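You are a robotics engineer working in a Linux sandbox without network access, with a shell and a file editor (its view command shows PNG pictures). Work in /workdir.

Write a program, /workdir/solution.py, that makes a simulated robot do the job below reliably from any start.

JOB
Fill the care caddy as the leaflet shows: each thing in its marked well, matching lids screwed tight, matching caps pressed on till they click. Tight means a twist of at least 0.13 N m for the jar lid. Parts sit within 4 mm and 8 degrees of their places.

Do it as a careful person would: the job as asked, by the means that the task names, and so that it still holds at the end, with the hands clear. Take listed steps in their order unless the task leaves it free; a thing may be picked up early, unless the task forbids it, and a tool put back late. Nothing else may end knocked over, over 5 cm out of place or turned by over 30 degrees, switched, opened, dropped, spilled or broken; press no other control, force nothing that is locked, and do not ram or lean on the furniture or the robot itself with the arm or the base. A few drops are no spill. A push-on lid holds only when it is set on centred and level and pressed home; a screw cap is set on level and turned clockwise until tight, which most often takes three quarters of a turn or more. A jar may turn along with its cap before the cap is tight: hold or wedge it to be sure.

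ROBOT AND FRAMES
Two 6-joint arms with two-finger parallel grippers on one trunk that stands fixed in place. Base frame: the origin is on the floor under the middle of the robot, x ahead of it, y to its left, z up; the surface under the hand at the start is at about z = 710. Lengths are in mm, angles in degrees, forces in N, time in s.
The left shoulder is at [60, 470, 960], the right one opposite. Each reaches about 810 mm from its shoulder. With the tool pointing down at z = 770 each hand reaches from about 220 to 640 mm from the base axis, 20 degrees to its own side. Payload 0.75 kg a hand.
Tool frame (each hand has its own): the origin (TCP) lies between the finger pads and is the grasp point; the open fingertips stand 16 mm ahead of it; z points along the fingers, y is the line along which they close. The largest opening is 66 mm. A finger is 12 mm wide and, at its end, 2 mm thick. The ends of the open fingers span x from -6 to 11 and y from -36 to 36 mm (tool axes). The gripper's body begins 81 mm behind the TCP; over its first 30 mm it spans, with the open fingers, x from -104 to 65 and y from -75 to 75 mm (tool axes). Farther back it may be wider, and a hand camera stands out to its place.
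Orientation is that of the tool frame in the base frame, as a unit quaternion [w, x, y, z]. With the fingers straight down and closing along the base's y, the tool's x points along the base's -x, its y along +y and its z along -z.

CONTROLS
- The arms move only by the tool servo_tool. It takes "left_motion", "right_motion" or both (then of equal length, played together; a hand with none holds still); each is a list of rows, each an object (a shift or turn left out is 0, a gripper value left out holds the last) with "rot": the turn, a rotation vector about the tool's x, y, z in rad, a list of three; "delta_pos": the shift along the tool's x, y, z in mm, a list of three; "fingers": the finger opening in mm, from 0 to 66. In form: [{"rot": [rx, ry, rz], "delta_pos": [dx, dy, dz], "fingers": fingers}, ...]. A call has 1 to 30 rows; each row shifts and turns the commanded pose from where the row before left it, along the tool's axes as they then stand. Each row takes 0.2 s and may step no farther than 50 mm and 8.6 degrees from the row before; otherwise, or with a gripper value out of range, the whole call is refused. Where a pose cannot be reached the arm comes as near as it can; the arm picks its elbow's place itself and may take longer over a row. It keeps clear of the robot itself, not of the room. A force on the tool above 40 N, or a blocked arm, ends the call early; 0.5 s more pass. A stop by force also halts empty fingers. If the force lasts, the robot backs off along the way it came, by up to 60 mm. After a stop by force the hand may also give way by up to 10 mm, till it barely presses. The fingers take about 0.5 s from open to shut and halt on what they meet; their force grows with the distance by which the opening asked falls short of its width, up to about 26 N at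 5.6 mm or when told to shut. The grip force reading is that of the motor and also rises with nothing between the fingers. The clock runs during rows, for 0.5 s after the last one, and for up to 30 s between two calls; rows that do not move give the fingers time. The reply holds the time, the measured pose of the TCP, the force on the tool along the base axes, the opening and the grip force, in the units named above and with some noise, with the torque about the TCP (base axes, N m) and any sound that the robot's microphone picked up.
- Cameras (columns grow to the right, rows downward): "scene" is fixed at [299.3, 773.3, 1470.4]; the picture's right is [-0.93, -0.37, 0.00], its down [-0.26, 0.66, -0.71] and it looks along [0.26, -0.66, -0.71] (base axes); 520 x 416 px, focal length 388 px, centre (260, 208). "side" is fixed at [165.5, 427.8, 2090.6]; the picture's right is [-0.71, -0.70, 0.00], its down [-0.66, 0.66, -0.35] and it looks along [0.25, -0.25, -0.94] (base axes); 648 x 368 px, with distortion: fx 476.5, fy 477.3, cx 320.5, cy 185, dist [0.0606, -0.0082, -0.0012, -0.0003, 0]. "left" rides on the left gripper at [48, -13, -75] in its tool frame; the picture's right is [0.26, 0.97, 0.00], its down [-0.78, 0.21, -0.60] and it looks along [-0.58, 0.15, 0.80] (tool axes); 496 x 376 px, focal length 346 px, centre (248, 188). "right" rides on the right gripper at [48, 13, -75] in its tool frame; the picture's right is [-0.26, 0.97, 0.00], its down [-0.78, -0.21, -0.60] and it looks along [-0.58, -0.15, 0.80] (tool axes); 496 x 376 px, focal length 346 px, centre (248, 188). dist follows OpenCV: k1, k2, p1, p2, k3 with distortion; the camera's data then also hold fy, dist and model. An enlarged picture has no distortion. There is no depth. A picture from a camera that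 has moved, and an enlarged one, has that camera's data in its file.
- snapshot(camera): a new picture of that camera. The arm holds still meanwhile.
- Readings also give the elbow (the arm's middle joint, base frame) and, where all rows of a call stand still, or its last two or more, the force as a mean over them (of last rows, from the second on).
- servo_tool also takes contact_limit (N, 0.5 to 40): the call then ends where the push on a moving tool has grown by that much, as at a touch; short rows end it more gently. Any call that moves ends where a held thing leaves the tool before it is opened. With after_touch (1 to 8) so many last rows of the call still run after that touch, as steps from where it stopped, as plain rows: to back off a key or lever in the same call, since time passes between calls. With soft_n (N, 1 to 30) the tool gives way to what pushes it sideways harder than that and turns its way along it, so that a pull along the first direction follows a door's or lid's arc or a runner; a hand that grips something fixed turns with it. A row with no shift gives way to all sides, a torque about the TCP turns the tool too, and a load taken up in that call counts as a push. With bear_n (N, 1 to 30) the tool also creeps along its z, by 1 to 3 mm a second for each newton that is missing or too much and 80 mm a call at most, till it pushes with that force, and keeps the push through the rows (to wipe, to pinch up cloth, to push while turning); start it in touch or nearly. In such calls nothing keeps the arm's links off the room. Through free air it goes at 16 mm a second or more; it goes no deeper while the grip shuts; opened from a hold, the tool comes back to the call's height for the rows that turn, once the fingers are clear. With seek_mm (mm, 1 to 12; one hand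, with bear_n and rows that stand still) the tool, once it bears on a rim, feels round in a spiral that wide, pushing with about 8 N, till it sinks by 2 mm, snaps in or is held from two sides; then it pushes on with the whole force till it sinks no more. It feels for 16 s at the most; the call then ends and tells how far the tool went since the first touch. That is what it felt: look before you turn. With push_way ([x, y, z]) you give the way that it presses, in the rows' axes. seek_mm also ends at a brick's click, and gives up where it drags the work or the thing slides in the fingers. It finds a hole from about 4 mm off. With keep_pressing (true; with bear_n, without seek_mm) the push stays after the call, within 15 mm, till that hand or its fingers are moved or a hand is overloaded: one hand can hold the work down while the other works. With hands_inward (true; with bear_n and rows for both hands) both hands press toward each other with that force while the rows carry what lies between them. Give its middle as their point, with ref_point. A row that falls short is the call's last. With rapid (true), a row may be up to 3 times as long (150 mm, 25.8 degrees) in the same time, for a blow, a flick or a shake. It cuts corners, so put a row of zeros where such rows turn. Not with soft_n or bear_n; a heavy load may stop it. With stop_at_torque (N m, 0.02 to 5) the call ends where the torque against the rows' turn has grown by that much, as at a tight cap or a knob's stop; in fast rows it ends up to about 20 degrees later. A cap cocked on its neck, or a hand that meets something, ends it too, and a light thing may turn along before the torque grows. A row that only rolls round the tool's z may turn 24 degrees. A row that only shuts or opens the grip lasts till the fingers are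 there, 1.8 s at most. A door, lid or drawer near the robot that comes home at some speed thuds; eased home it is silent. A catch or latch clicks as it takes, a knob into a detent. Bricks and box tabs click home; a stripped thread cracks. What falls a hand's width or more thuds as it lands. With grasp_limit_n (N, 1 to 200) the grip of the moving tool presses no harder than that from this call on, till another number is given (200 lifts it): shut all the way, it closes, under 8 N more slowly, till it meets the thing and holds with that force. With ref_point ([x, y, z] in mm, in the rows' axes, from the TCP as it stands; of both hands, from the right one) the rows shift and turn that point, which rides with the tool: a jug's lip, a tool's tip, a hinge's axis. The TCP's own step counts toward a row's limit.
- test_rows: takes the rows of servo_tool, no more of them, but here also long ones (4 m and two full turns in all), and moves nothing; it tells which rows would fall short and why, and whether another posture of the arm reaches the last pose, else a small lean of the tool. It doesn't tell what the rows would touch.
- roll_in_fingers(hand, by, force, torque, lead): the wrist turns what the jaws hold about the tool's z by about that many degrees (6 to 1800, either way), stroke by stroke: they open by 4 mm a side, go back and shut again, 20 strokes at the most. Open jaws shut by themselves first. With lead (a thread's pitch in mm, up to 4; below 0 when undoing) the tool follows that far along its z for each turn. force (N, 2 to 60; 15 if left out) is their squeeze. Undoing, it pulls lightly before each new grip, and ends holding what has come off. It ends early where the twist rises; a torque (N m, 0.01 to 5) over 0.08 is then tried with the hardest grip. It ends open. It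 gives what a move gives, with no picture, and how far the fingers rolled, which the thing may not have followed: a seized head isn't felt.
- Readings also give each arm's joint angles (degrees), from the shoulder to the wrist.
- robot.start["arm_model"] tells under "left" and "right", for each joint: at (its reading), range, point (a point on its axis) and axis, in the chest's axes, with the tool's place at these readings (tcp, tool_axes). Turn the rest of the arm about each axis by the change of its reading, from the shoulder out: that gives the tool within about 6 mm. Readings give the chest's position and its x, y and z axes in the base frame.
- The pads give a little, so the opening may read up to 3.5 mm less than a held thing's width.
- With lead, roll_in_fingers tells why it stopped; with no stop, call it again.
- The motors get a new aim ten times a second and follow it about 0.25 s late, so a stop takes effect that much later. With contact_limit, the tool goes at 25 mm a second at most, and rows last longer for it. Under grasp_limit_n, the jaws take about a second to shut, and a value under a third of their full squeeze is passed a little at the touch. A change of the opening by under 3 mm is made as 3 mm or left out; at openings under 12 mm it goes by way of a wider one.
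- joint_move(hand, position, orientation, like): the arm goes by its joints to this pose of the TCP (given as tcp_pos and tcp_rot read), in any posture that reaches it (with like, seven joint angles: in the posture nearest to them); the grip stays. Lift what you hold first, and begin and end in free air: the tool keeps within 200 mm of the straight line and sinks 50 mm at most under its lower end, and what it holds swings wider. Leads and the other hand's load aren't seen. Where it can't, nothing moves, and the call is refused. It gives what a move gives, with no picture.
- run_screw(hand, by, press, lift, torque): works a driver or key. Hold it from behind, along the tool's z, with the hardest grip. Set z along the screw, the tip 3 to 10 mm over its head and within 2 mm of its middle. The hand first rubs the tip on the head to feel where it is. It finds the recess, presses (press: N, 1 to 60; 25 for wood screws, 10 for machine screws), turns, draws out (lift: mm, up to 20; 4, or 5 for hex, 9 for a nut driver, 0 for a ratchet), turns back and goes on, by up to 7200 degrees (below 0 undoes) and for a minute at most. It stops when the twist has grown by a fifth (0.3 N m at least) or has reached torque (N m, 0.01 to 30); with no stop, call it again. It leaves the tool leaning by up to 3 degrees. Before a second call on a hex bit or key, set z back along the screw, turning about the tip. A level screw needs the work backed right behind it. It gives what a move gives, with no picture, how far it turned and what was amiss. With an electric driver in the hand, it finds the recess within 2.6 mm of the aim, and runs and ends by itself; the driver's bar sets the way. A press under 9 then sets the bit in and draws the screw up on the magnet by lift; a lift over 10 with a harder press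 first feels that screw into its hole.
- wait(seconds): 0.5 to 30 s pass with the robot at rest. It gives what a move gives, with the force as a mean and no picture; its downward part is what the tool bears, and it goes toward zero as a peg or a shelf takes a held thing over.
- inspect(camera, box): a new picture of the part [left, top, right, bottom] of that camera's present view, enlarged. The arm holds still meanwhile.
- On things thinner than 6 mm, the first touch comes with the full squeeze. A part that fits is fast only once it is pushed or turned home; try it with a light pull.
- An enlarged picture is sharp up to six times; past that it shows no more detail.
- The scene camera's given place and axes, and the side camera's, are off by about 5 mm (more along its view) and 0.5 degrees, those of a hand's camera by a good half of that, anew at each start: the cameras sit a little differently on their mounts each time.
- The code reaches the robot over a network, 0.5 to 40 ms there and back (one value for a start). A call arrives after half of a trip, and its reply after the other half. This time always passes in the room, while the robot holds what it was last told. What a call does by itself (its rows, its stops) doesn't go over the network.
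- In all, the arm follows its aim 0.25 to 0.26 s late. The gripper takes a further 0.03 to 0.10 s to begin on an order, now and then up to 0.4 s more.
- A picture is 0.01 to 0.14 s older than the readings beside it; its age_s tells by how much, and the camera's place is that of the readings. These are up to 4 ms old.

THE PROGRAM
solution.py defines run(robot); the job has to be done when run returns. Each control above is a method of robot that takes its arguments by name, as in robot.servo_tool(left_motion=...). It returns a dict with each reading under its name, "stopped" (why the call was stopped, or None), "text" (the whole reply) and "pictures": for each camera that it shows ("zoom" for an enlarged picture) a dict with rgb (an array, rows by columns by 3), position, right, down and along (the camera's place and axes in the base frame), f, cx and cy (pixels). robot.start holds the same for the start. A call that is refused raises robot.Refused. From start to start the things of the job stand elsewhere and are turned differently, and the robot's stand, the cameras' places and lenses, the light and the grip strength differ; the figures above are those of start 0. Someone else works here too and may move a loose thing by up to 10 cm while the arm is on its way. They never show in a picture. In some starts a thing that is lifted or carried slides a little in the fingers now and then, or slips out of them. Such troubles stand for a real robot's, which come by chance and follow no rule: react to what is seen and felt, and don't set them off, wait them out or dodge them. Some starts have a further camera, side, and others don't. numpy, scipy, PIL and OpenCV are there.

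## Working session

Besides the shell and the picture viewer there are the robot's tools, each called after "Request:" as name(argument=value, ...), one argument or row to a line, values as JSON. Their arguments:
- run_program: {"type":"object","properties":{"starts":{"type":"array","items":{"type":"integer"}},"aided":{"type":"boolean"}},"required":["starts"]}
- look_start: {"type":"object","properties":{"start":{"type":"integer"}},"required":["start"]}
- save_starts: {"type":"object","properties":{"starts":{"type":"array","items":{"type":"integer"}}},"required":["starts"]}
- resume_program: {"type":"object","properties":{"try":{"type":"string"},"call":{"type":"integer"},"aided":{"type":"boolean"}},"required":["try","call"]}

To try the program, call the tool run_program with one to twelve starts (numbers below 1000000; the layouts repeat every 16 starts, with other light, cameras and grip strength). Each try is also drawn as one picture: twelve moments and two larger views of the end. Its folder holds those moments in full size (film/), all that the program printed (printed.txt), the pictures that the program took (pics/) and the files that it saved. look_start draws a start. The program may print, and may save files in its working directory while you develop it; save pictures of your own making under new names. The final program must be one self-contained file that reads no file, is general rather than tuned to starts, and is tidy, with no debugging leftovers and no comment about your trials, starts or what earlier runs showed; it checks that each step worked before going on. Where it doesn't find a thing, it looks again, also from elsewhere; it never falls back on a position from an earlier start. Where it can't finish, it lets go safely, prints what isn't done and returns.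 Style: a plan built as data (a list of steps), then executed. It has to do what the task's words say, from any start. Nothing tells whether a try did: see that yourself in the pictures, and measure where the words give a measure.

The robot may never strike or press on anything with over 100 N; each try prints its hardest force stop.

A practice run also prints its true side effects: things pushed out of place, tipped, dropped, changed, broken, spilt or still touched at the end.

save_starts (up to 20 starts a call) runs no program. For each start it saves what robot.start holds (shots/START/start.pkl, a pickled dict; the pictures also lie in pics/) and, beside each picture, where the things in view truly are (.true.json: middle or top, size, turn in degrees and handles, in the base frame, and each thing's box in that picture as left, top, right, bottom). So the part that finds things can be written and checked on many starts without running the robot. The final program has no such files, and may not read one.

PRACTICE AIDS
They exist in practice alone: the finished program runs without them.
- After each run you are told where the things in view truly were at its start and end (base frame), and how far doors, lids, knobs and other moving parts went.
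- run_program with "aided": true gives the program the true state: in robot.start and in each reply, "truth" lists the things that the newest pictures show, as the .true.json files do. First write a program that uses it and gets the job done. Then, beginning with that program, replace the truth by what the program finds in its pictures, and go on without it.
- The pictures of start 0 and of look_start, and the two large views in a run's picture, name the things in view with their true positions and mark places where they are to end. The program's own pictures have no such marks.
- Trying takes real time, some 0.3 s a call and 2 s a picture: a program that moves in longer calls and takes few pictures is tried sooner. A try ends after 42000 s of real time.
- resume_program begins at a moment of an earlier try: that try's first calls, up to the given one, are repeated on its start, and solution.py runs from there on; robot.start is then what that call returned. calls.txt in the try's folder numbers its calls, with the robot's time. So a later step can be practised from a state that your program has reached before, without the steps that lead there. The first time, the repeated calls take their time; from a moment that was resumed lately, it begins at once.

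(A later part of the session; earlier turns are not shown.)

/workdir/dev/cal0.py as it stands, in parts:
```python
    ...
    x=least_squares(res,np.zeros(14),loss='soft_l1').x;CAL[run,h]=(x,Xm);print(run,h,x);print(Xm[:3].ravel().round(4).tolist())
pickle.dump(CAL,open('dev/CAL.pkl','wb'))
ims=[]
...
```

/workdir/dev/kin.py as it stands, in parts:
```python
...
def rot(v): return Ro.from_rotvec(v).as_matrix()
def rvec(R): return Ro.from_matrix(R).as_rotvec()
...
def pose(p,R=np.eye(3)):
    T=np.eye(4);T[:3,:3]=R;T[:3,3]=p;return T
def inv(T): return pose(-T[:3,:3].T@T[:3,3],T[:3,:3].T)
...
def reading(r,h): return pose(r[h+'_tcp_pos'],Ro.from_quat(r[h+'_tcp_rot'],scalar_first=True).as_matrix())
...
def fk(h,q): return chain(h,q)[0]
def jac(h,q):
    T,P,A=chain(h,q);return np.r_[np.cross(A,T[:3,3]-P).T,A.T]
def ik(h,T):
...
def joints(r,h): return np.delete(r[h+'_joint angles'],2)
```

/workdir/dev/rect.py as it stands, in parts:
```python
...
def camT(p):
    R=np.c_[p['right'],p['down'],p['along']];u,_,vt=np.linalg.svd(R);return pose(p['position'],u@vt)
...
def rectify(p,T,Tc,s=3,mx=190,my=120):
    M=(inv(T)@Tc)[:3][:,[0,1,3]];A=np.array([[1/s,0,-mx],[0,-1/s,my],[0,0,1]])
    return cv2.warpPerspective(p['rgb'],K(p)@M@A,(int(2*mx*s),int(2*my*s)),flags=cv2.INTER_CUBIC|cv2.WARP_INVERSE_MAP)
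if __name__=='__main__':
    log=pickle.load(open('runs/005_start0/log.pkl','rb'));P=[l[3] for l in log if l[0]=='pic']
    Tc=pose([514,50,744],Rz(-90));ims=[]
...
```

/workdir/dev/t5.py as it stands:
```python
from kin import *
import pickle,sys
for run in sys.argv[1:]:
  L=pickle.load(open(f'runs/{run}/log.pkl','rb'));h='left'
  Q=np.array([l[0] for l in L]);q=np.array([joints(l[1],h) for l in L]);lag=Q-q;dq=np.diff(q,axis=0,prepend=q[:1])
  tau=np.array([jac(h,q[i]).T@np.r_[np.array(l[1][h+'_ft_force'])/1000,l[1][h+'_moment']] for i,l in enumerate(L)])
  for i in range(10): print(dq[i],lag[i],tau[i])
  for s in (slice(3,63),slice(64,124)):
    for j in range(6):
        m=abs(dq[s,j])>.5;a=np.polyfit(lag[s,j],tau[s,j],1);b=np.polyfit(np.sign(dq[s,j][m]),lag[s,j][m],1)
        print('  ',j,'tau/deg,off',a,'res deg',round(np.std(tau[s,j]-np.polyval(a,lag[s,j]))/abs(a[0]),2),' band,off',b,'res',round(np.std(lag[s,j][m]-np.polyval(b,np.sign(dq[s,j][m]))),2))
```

```bash
cd /workdir; python3 dev/t5.py 008_start0
```

```text
[0. 0. 0. 0. 0. 0.] [-0.03  0.04 -0.04  0.03 -0.07  0.05] [-0.47 -0.24 -0.43 -0.19 -0.23  0.06]
[ 0.   0.   0.   0.  -0.1  0. ] [-0.03  0.04 -0.04  0.03  0.03  0.05] [-0.57 -0.49 -1.17 -0.19 -0.64 -0.05]
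[ -8.1   1.5   3.7   0.3  -6.8 -33. ] [-0.2  0.3  0.5 -0.2 -0.4  0. ] [ 0.32 -0.38  0.69  0.16  0.68  0.13]
[-0.1  1.7 -0.7  2.5 -0.9 -0.2] [-0.03  0.49 -0.29 -0.01 -0.63 -0.26] [-0.01  1.22  3.95 -0.06  2.71  0.08]
[-0.4 -0.1 -0.4 -0.8  0.7 -0.4] [-0.24 -1.09 -0.38 -0.38  0.03 -0.42] [ 0.05  2.5   0.98  0.17 -0.52  0.15]
[ 1.8 -1.4  1.2 -3.9 -0.7 -0.9] [ 0.23 -0.73  0.2  -0.2  -0.08 -0.28] [-0.25 -0.17 -3.8  -0.07 -2.91  0.06]
[ 0.  -0.3  0.5  4.8  3.   2.4] [ 0.   -0.52 -0.16  0.08  0.27  0.45] [-0.19  0.13 -2.8  -0.16 -2.39 -0.16]
[-1.   0.  -1.   0.2 -2.2 -3. ] [-0.25 -0.54 -0.53 -0.18 -0.2  -0.2 ] [0.15 2.25 1.66 0.06 0.31 0.11]
[ 0.9  0.3  2.4 -5.4 -0.1  1.4] [ 0.26  0.57  0.25 -0.36 -0.03  0.46] [-0.19 -1.19 -1.55 -0.09 -0.56 -0.06]
[-3.8  0.2  0.   3.2 -1.4  2. ] [-0.23  0.49 -0.02 -0.24 -0.24  0.74] [ 0.34 -0.16  1.29 -0.04  1.18 -0.16]
   0 tau/deg,off [-0.82 -0.03] res deg 0.3  band,off [ 0.19 -0.07] res 0.11
   1 tau/deg,off [-1.    0.16] res deg 1.07  band,off [ 0.73 -0.27] res 0.13
   2 tau/deg,off [-4.19 -0.11] res deg 0.33  band,off [0.39 0.02] res 0.21
   3 tau/deg,off [-0.2  -0.05] res deg 0.66  band,off [ 0.18 -0.19] res 0.12
   4 tau/deg,off [-1.43 -0.53] res deg 1.02  band,off [ 0.16 -0.14] res 0.21
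   5 tau/deg,off [-0.24  0.01] res deg 0.23  band,off [0.37 0.04] res 0.17
   0 tau/deg,off [-0.63 -0.1 ] res deg 0.86  band,off [ 0.1  -0.15] res 0.18
   1 tau/deg,off [-0.9  -0.95] res deg 1.88  band,off [ 0.9  -1.52] res 0.32
   2 tau/deg,off [-0.19  0.27] res deg 14.15  band,off [0.09 1.66] res 0.66
   3 tau/deg,off [-0.01 -0.02] res deg 16.49  band,off [ 0.16 -0.07] res 0.17
   4 tau/deg,off [-1.92 -2.44] res deg 1.16  band,off [ 0.12 -1.17] res 0.46
   5 tau/deg,off [-0.23 -0.05] res deg 0.28  band,off [ 0.38 -0.18] res 0.2
```

```bash
cd /workdir; cat > dev/t6.py <<'E'
from kin import *
import pickle,sys
L=pickle.load(open(f'runs/008_start0/log.pkl','rb'));h='left'
Q=np.array([l[0] for l in L]);q=np.array([joints(l[1],h) for l in L]);lag=Q-q;dq=np.diff(q,axis=0,prepend=q[:1])
B=np.array([.19,.73,.39,.18,.16,.37])
for i in list(range(2,63,6))+list(range(63,124,3)):
    A=fk(h,Q[i]);C=fk(h,q[i]+B*np.sign(dq[i]))
    print(i,dq[i].round(1),lag[i],C[:3,3]-A[:3,3],np.degrees(rvec(C[:3,:3]@A[:3,:3].T)),round(L[i][1]['time_s']-L[i-1][1]['time_s'],1))
print({l[1]['stopped'] for l in L}, L[70][1]['text'][-300:])
E
python3 dev/t6.py
```

```text
2 [ -8.1   1.5   3.7   0.3  -6.8 -33. ] [-0.2  0.3  0.5 -0.2 -0.4  0. ] [-1.27 -0.7  -3.  ] [ 0.13  0.66 -0.31] 4.5
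8 [ 0.9  0.3  2.4 -5.4 -0.1  1.4] [ 0.26  0.57  0.25 -0.36 -0.03  0.46] [-0.21  0.14 -2.  ] [-0.01  0.25  0.02] 1.3
14 [ 3.2 -0.1  0.4 -4.3 -1.1  3.8] [ 0.17 -0.02  0.08 -0.35 -0.66  0.41] [-2.65  1.76  4.19] [-0.03  0.2  -0.01] 1.3
20 [-4.2 -0.2  0.1  2.8 -4.8 -0.1] [-0.06 -0.92  0.41 -0.01 -0.33  0.56] [-0.1   0.66 -1.49] [ 0.1   0.34 -0.77] 0.9
26 [ 4.9 -0.1 -1.1  3.1 -3.8  1.3] [-0.21 -0.71 -0.46  0.18 -0.25  0.3 ] [-2.98 -1.77 -0.25] [ 0.11  0.1  -0.34] 0.9
32 [ 2.4  0.1  1.6  0.2 -1.5 -1.2] [ 0.13  0.09  0.25 -0.12  0.06 -0.34] [-1.16 -0.97 -6.03] [ 0.19  0.61 -0.02] 2.1
38 [-5.1  0.1 -0.4  2.1 -1.4  3.9] [-0.22 -0.47 -0.49 -0.08 -0.29  0.44] [ -1.34  -0.37 -10.63] [ 0.78  1.23 -0.07] 0.9
44 [ 3.1  0.2  0.   0.3 -2.3  0.9] [ 0.18 -0.14  0.22 -0.11 -0.18  0.64] [-0.33 -1.24 -6.19] [ 0.31  0.66 -0.22] 0.9
50 [ 4.3 -0.1  0.6 -2.6 -1.1  0.6] [ 0.1  -0.18  0.42 -0.26 -0.09  0.46] [-0.45 -1.04  4.7 ] [-0.54 -0.37 -0.17] 1.3
56 [-1.4  0.   0.5 -2.6  3.7  0.2] [-0.27 -0.99  0.77 -0.22 -0.33  0.47] [-0.64 -0.44 -6.12] [ 0.75  0.8  -0.15] 1.3
62 [-4.2  0.2 -1.2  1.5 -3.5 -3.6] [-0.32 -0.5  -0.28 -0.32 -0.5  -0.3 ] [-2.5  -1.44 -9.76] [ 0.64  1.39 -0.12] 2.3
63 [ -3.2  29.6 -35.3   9.1 -17.7 -37.3] [-0.3  0.   0.5 -0.1 -1.3 -0.6] [-2.76 -0.89 -3.98] [ 0.34  1.02 -0.08] 4.5
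66 [-1.2  0.3 -0.1 -3.4 -2.  -0.6] [-0.23 -0.11  0.61 -0.57 -0.85 -0.49] [-1.04 -1.45 -3.9 ] [-0.01  0.7  -0.  ] 0.9
69 [-1.4  0.2 -1.7  1.3 -1.1  0.6] [-0.25 -1.71  0.86 -0.24 -0.85  0.3 ] [ -2.35  -0.77 -20.75] [ 0.9   1.71 -0.07] 1.3
72 [-1.4 -0.1  1.   0.5  1.8  2. ] [-0.46 -1.95  1.61  0.34 -0.66 -0.1 ] [-1.89 -2.19 -7.21] [ 0.53  0.7  -0.01] 1.3
75 [ 0.   1.3 -2.   4.   3.8  0.5] [-0.37 -0.16  0.41 -0.01 -0.41  0.08] [-3.7  -3.49 -5.54] [ 0.2   0.74 -0.2 ] 1.3
78 [-2.5 -1.1 -0.1 -0.3  1.8 -4.6] [-0.38 -2.39  1.58 -0.17 -1.22 -0.68] [-1.47 -2.11 -8.02] [ 0.59  0.92 -0.13] 1.4
81 [-4.3 -1.6  0.1 -0.2 -2.8 -2.2] [-0.35 -2.49  1.65 -0.2  -1.42 -0.47] [ -2.87  -0.53 -13.87] [ 1.01  1.45 -0.23] 1.5
84 [-1.4  1.1 -3.  -1.7  1.2 -0.4] [-0.27 -0.44  0.88 -0.15 -0.99 -0.38] [-1.56 -0.25 -6.76] [ 0.67  0.79 -0.26] 0.9
87 [ 4.5  0.5 -0.1 -1.5 -1.7  2.5] [ 0.01 -0.01  0.6  -0.15 -0.58  0.05] [-0.7  -2.17 -2.6 ] [0.08 0.22 0.03] 2.2
90 [-4.5 -0.7 -2.4 -1.2  3.6  1.1] [-0.17 -2.79  2.69 -0.36 -1.8   0.31] [ 0.88 -1.66 -5.97] [ 0.39  0.86 -0.18] 1.3
93 [-0.2  0.2 -1.6  3.8  1.3 -0.1] [-0.34 -0.92  1.35 -0.   -1.11  0.29] [-2.09 -1.81 -9.09] [ 0.69  0.77 -1.01] 2.1
96 [-0.9  0.1 -1.9 -1.6  0.6  3.4] [-0.29 -1.69  1.59 -0.29 -1.38  0.4 ] [ -2.24  -0.53 -16.86] [ 1.15  1.58 -0.32] 2.1
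99 [-5.2  0.1  0.4 -2.5 -3.2 -1.9] [ 0.11 -2.4   1.7  -0.5  -1.28 -0.13] [ -1.82   4.22 -29.08] [ 1.57  2.44 -0.06] 0.9
102 [-0.7  0.   0.4  1.3  1.6  1. ] [-0.32 -2.49  2.06  0.05 -1.61  0.15] [ -4.01   0.22 -19.71] [ 1.49  2.14 -0.28] 2.1
105 [-0.5  1.2 -0.2  2.7  2.2  0.4] [-0.3  -1.11  2.34  0.19 -1.68  0.1 ] [-0.58 -1.92 -5.69] [ 0.56  0.79 -0.21] 0.9
108 [ 1.8 -0.1  0.7  2.3  2.5  1.4] [ 0.22 -1.51  1.82  0.12 -0.79  0.2 ] [ 0.59 -0.72 -0.81] [ 0.1   0.33 -0.01] 2.1
111 [ 0.6 -0.3 -2.   1.2  1.3 -0.2] [ 0.1  -2.05  2.44  0.16 -1.96 -0.5 ] [-0.35 -2.14  0.7 ] [ 0.3   0.51 -0.46] 2.1
114 [ 0.1 -1.2 -0.9  0.9  2.4  0.5] [ 0.12 -2.49  2.32  0.23 -1.19 -0.04] [ 1.32 -2.48 -4.26] [0.18 0.44 0.  ] 2.1
117 [-4.2  0.2 -1.4 -1.2  0.3  1.5] [-0.04 -1.83  2.36 -0.34 -2.15  0.29] [ -0.64   1.27 -14.58] [ 1.11  1.79 -0.18] 1.3
120 [-0.1 -1.9  0.7 -3.1  3.2 -0.3] [-0.24 -2.01  1.05 -0.38 -1.09 -0.35] [ -3.53   1.19 -11.89] [ 1.11  1.51 -0.24] 1.3
123 [-5.8  0.1 -0.7  3.2 -2.4 -0.2] [ 0.26 -1.03  2.21  0.05 -1.68 -0.45] [ 4.37  2.02 -5.02] [0.24 0.64 0.23] 0.9
{None} ght_width: 66.1
right_finger_force: 0.1
right_joint angles: [41.9, 12.8, 0.0, 81.5, 0.1, 86.8, 41.7]
right_elbow: [152.0, -387.0, 1238.9]
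left joints allow a turn about the tool's z of: [150.0, -190.0]
chest position: [0.1, -0.2, 960.0]
chest axes: [[1.0, 0.0, 0.0], [0.0, 1.0, 0.0], [0.0, 0.0, 1.0]]
```

```bash
cd /workdir; cat > solution.py <<'E'
import sys;sys.path.insert(0,'/workdir/dev')
from ex import *
def fused(r,h):
    q=joints(r,h);T=reading(r,h);F=fk(h,q);w=np.array([1,1,1,80,80,80.])
    e=np.r_[T[:3,3]-F[:3,3],rvec(T[:3,:3]@F[:3,:3].T)]
    return q+np.degrees(np.linalg.lstsq(np.r_[jac(h,q)*w[:,None],np.eye(6)*100],np.r_[e*w,np.zeros(6)],rcond=None)[0])
def run(robot):
    h='left';log=[]
    q=fused(robot.start,h)
    def go(q1,n):
        nonlocal q
        rows=[];P=fk(h,q)
        for i in range(1,n+1):
            Q=fk(h,q+(q1-q)*i/n);D=inv(P)@Q;P=Q;rows.append({'rot':rvec(D[:3,:3]).tolist(),'delta_pos':D[:3,3].tolist()})
        r=robot.servo_tool(left_motion=rows);q=q1.copy();log.append((q.copy(),fused(r,h),r[h+'_ft_force']))
    for base in (np.array([45,25,75,0,80,20.]),np.array([40,55,45,10,60,-20.])):
        go(base,20)
        for s in [.15]*18+[-.15]*22+[.15]*20:
            go(q+s*np.array([.6,1.3,1,1,1,1]),1)
    pickle.dump(log,open('log.pkl','wb'))
E
cat > dev/t6.py <<'E'
from kin import *
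import pickle,sys,cv2
im=np.full((900,1500,3),255,np.uint8)
for k,run in enumerate(sys.argv[1:]):
  L=pickle.load(open(f'runs/{run}/log.pkl','rb'))
  Q=np.array([l[0] for l in L]);q=np.array([l[1] for l in L])
  for b in range(2):
    for j in range(6):
        s=slice(61*b,61*b+61);o=np.array([j*250+110,b*450+250])
        P=np.c_[(Q[s,j]-Q[s,j][0]),-(q[s,j]-Q[s,j][0])]*[40,60]+o
        cv2.polylines(im,[np.int32(P)],False,[(255,0,0),(0,140,0),(0,0,255)][k],1,cv2.LINE_AA)
        for p in P: cv2.circle(im,tuple(np.int32(p)),1,[(255,0,0),(0,140,0),(0,0,255)][k])
        cv2.line(im,tuple(o-[80,-120]),tuple(o+[120,-180]),(180,180,180))
        lag=Q[s,j]-q[s,j];print(run,b,j,'up',lag[14:19].mean().round(2),'down',lag[36:41].mean().round(2),'up',lag[56:].mean().round(2)) if j in(1,2) else 0
cv2.imwrite('v/a.png',im)
E
```

```text
(no output)
```

Request:
run_program(
  starts=[0,21,42],
)

```text
start 0: the program ran to its end; ended at 96 s after 122 calls; force stops 0; side effects: none; picture: runs/009_start0/film.png
truly, at the start (base frame, mm): care caddy middle [514.0, 50.0, 730.0], turned -90.0 degrees; cleaner bottle middle [594.0, 350.0, 763.0], turned -90.0 degrees; protector bottle middle [620.0, 262.0, 763.0], turned -124.0 degrees; freshener bottle middle [532.0, 365.0, 763.0], turned -152.0 degrees; paint dauber middle [600.0, -275.0, 755.0], turned -90.0 degrees; paint dauber middle [607.0, -181.0, 755.0], turned -156.0 degrees; paint dauber middle [600.0, -330.0, 755.0], turned -90.0 degrees; paint dauber middle [509.0, -378.0, 749.0], turned -8.0 degrees; soft sneaker brush middle [437.0, 252.0, 736.0], turned -3.0 degrees; medium sneaker brush middle [298.0, 307.0, 730.0], turned 123.0 degrees; stiff sneaker brush middle [393.0, 456.0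, 736.0], turned -81.0 degrees; cream jar middle [538.0, -250.0, 738.0], turned -90.0 degrees; cream jar middle [538.0, -325.0, 738.0], turned -90.0 degrees; cream jar middle [270.0, -138.0, 732.0], turned -57.0 degrees; suede eraser middle [349.0, -260.0, 733.0], turned -147.0 degrees; spray cap middle [526.0, 441.0, 729.0], turned -143.0 degrees
truly, at the end (base frame, mm): care caddy middle [514.0, 50.0, 730.0], turned -90.0 degrees; cleaner bottle middle [594.0, 350.0, 763.0], turned -90.0 degrees; protector bottle middle [620.0, 262.0, 763.0], turned -124.0 degrees; freshener bottle middle [532.0, 365.0, 763.0], turned -152.0 degrees; paint dauber middle [600.0, -275.0, 755.0], turned -90.0 degrees; paint dauber middle [607.0, -181.0, 755.0], turned -156.0 degrees; paint dauber middle [600.0, -330.0, 755.0], turned -90.0 degrees; paint dauber middle [509.0, -378.0, 749.0], turned -8.0 degrees; soft sneaker brush middle [437.0, 252.0, 736.0], turned -3.0 degrees; medium sneaker brush middle [298.0, 307.0, 730.0], turned 123.0 degrees; stiff sneaker brush middle [393.0, 456.0, 736.0], turned -81.0 degrees; cream jar middle [538.0, -250.0, 738.0], turned -90.0 degrees; cream jar middle [538.0, -325.0, 738.0], turned -90.0 degrees; cream jar middle [270.0, -138.0, 732.0], turned -57.0 degrees; suede eraser middle [349.0, -260.0, 733.0], turned -147.0 degrees; spray cap middle [526.0, 441.0, 729.0], turned -143.0 degrees

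start 21: the program ran to its end; ended at 98 s after 122 calls; force stops 0; side effects: none; picture: runs/009_start21/film.png
truly, at the start (base frame, mm): care caddy middle [514.0, 150.0, 730.0], turned -90.0 degrees; cleaner bottle middle [594.0, 450.0, 763.0], turned -90.0 degrees; protector bottle middle [609.0, 375.0, 763.0], turned 114.0 degrees; freshener bottle middle [594.0, 520.0, 763.0], turned -90.0 degrees; paint dauber middle [600.0, -175.0, 755.0], turned -90.0 degrees; paint dauber middle [609.0, -76.0, 755.0], turned -141.0 degrees; paint dauber middle [600.0, -230.0, 755.0], turned -90.0 degrees; paint dauber middle [600.0, -120.0, 755.0], turned -90.0 degrees; soft sneaker brush middle [421.0, 375.0, 736.0], turned 114.0 degrees; medium sneaker brush middle [397.0, 587.0, 733.0], turned 51.0 degrees; stiff sneaker brush middle [371.0, 463.0, 736.0], turned 152.0 degrees; cream jar middle [538.0, -150.0, 738.0], turned -90.0 degrees; cream jar middle [538.0, -225.0, 738.0], turned -90.0 degrees; cream jar middle [538.0, -75.0, 738.0], turned -90.0 degrees; suede eraser middle [395.0, -192.0, 735.0], turned 29.0 degrees; spray cap middle [527.0, 545.0, 729.0], turned -22.0 degrees
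truly, at the end (base frame, mm): care caddy middle [514.0, 150.0, 730.0], turned -90.0 degrees; cleaner bottle middle [594.0, 450.0, 763.0], turned -90.0 degrees; protector bottle middle [609.0, 375.0, 763.0], turned 114.0 degrees; freshener bottle middle [594.0, 520.0, 763.0], turned -90.0 degrees; paint dauber middle [600.0, -175.0, 755.0], turned -90.0 degrees; paint dauber middle [609.0, -76.0, 755.0], turned -141.0 degrees; paint dauber middle [600.0, -230.0, 755.0], turned -90.0 degrees; paint dauber middle [600.0, -120.0, 755.0], turned -90.0 degrees; soft sneaker brush middle [421.0, 375.0, 736.0], turned 114.0 degrees; medium sneaker brush middle [397.0, 587.0, 733.0], turned 51.0 degrees; stiff sneaker brush middle [371.0, 463.0, 736.0], turned 152.0 degrees; cream jar middle [538.0, -150.0, 738.0], turned -90.0 degrees; cream jar middle [538.0, -225.0, 738.0], turned -90.0 degrees; cream jar middle [538.0, -75.0, 738.0], turned -90.0 degrees; suede eraser middle [395.0, -192.0, 735.0], turned 29.0 degrees; spray cap middle [527.0, 545.0, 729.0], turned -22.0 degrees

start 42: the program ran to its end; ended at 98 s after 122 calls; force stops 0; side effects: none; picture: runs/009_start42/film.png
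truly, at the start (base frame, mm): care caddy middle [514.0, 0.0, 730.0], turned -90.0 degrees; cleaner bottle middle [594.0, 300.0, 763.0], turned -90.0 degrees; protector bottle middle [607.0, 248.0, 763.0], turned -97.0 degrees; freshener bottle middle [594.0, 370.0, 763.0], turned -90.0 degrees; paint dauber middle [600.0, -325.0, 755.0], turned -90.0 degrees; paint dauber middle [588.0, -219.0, 755.0], turned 122.0 degrees; paint dauber middle [600.0, -380.0, 755.0], turned -90.0 degrees; paint dauber middle [600.0, -270.0, 755.0], turned -90.0 degrees; soft sneaker brush middle [441.0, 211.0, 736.0], turned -176.0 degrees; medium sneaker brush middle [448.0, 470.0, 730.0], turned -42.0 degrees; stiff sneaker brush middle [455.0, 350.0, 736.0], turned -51.0 degrees; cream jar middle [538.0, -300.0, 738.0], turned -90.0 degrees; cream jar middle [538.0, -375.0, 738.0], turned -90.0 degrees; cream jar middle [538.0, -225.0, 738.0], turned -90.0 degrees; suede eraser middle [436.0, -311.0, 735.0], turned -2.0 degrees; spray cap middle [527.0, 370.0, 729.0], turned -90.0 degrees
truly, at the end (base frame, mm): care caddy middle [514.0, 0.0, 730.0], turned -90.0 degrees; cleaner bottle middle [594.0, 300.0, 763.0], turned -90.0 degrees; protector bottle middle [607.0, 248.0, 763.0], turned -97.0 degrees; freshener bottle middle [594.0, 370.0, 763.0], turned -90.0 degrees; paint dauber middle [600.0, -325.0, 755.0], turned -90.0 degrees; paint dauber middle [588.0, -219.0, 755.0], turned 122.0 degrees; paint dauber middle [600.0, -380.0, 755.0], turned -90.0 degrees; paint dauber middle [600.0, -270.0, 755.0], turned -90.0 degrees; soft sneaker brush middle [441.0, 211.0, 736.0], turned -176.0 degrees; medium sneaker brush middle [448.0, 470.0, 730.0], turned -42.0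 degrees; stiff sneaker brush middle [455.0, 350.0, 736.0], turned -51.0 degrees; cream jar middle [538.0, -300.0, 738.0], turned -90.0 degrees; cream jar middle [538.0, -375.0, 738.0], turned -90.0 degrees; cream jar middle [538.0, -225.0, 738.0], turned -90.0 degrees; suede eraser middle [436.0, -311.0, 735.0], turned -2.0 degrees; spray cap middle [527.0, 370.0, 729.0], turned -90.0 degrees
```

```bash
cd /workdir; python3 dev/t6.py 009_start{0,21,42}
```

```text
009_start0 0 1 up 0.53 down -0.96 up 0.66
009_start0 0 2 up 0.31 down -0.16 up 0.17
009_start0 1 1 up 0.22 down -1.99 up 0.24
009_start0 1 2 up 0.37 down 1.08 up 0.31
009_start21 0 1 up 0.4 down -1.03 up 0.25
009_start21 0 2 up 0.21 down -0.36 up 0.26
009_start21 1 1 up -0.12 down -2.14 up -0.14
009_start21 1 2 up 0.79 down 1.01 up 0.79
009_start42 0 1 up 0.48 down -0.95 up 0.51
009_start42 0 2 up 0.31 down -0.4 up 0.1
009_start42 1 1 up 0.12 down -1.82 up 0.12
009_start42 1 2 up 0.73 down 0.56 up 0.72
```

View /workdir/v/a.png

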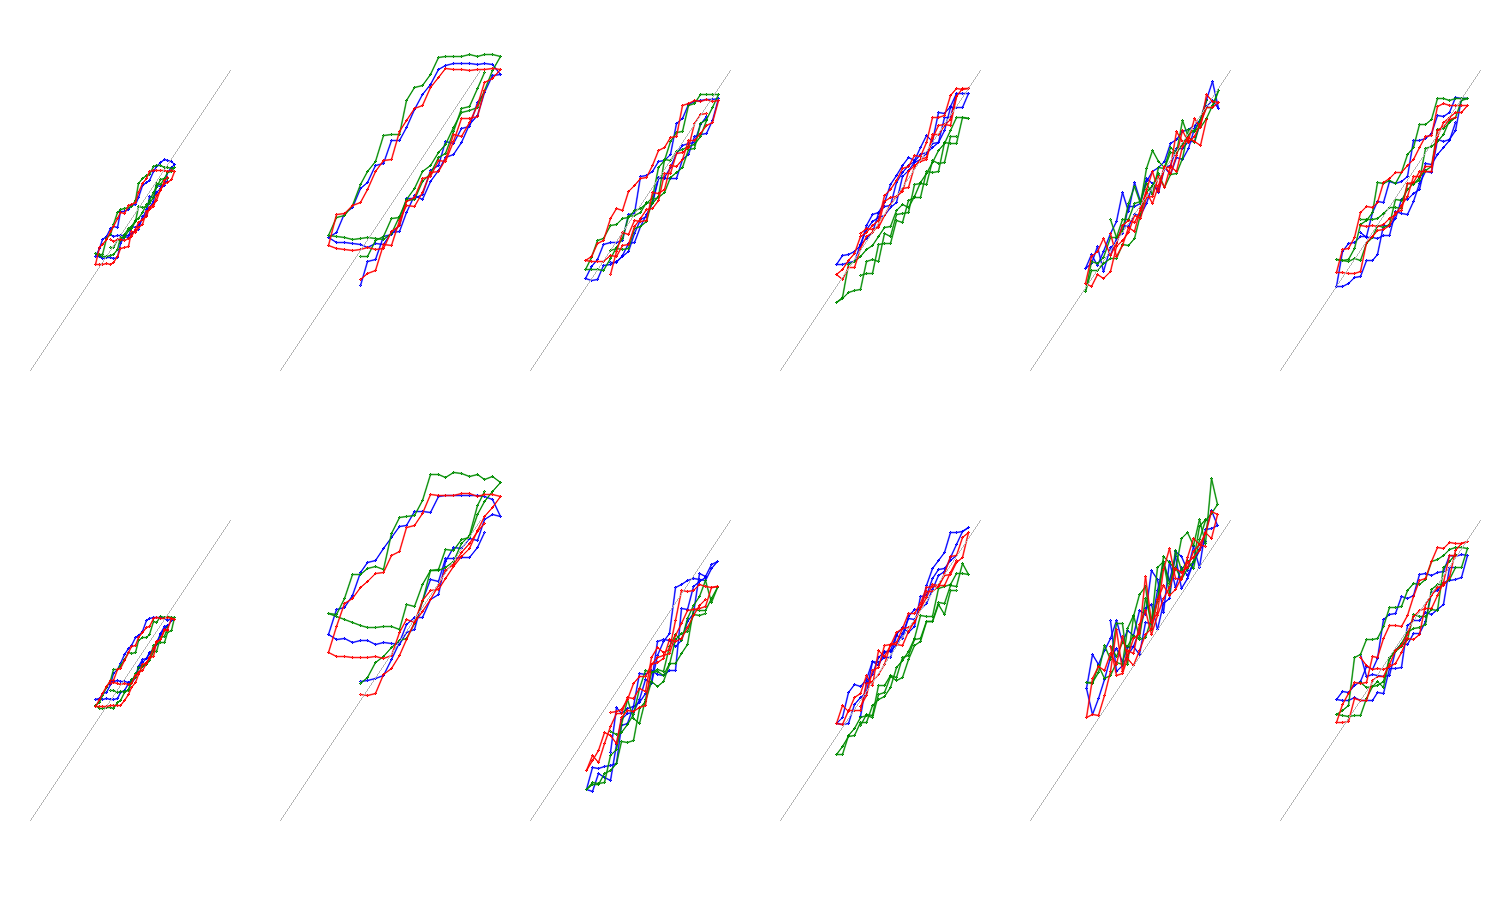

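```bash
cd /workdir
cat > dev/t7.py <<'E'
from rect import *
CAL=pickle.load(open('dev/CAL.pkl','rb'))
def truecam(p,h):
    x,Xm=CAL['005_start0',h];Tr=camT(p)@inv(Xm);q=ik(h,Tr)
    return pose(x[11:14])@fk(h,q+np.r_[x[6:11],0])@pose(x[:3],rot(np.radians(x[3:6])))@Xm
ims=[]
for f,h,c,w in (('bottle','left',(594,350,716),28),('bottle','left',(532,365,716),28),('bottle','left',(526,441,716),25),('jar','right',(600,-275,716),20),('lid','right',(607,-181,716),20),('lid','right',(538,-250,716),35),('jar','right',(538,-325,716),35)):
    p=pickle.load(open(f'runs/006_start0/{f}.pkl','rb'));C=truecam(p,h);d=C[:3,3]-c;print(d);d[2]=0;d/=np.linalg.norm(d)
    T=pose(np.add(c,[0,0,48]),np.c_[np.cross([0,0,1],d),[0,0,1],d]);s=4;im=rectify(p,C,T,s,w,58)[:,:,::-1];im=(255*(im/255)**.6).astype(np.uint8)
    for z in range(0,101,10): cv2.line(im,(0,(106-z)*s),(20,(106-z)*s),(0,255,255));cv2.putText(im,str(z),(0,(106-z)*s),0,.3,(0,255,255))
    for a in range(-w//5*5,w,5): cv2.line(im,((a+w)*s,0),((a+w)*s,10+10*(a==0)),(0,255,255))
    ims.append(im)
cv2.imwrite('v/a.png',np.hstack(ims))
E
python3 dev/t7.py
```

```text
[-303.47  -29.68   84.17]
[-241.47  -44.68   84.17]
[-235.47 -120.68   84.17]
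[-201.77  -21.98  104.82]
[-252.62  -99.47   48.8 ]
[-183.62  -30.47   48.8 ]
[-139.77   28.02  104.82]
```

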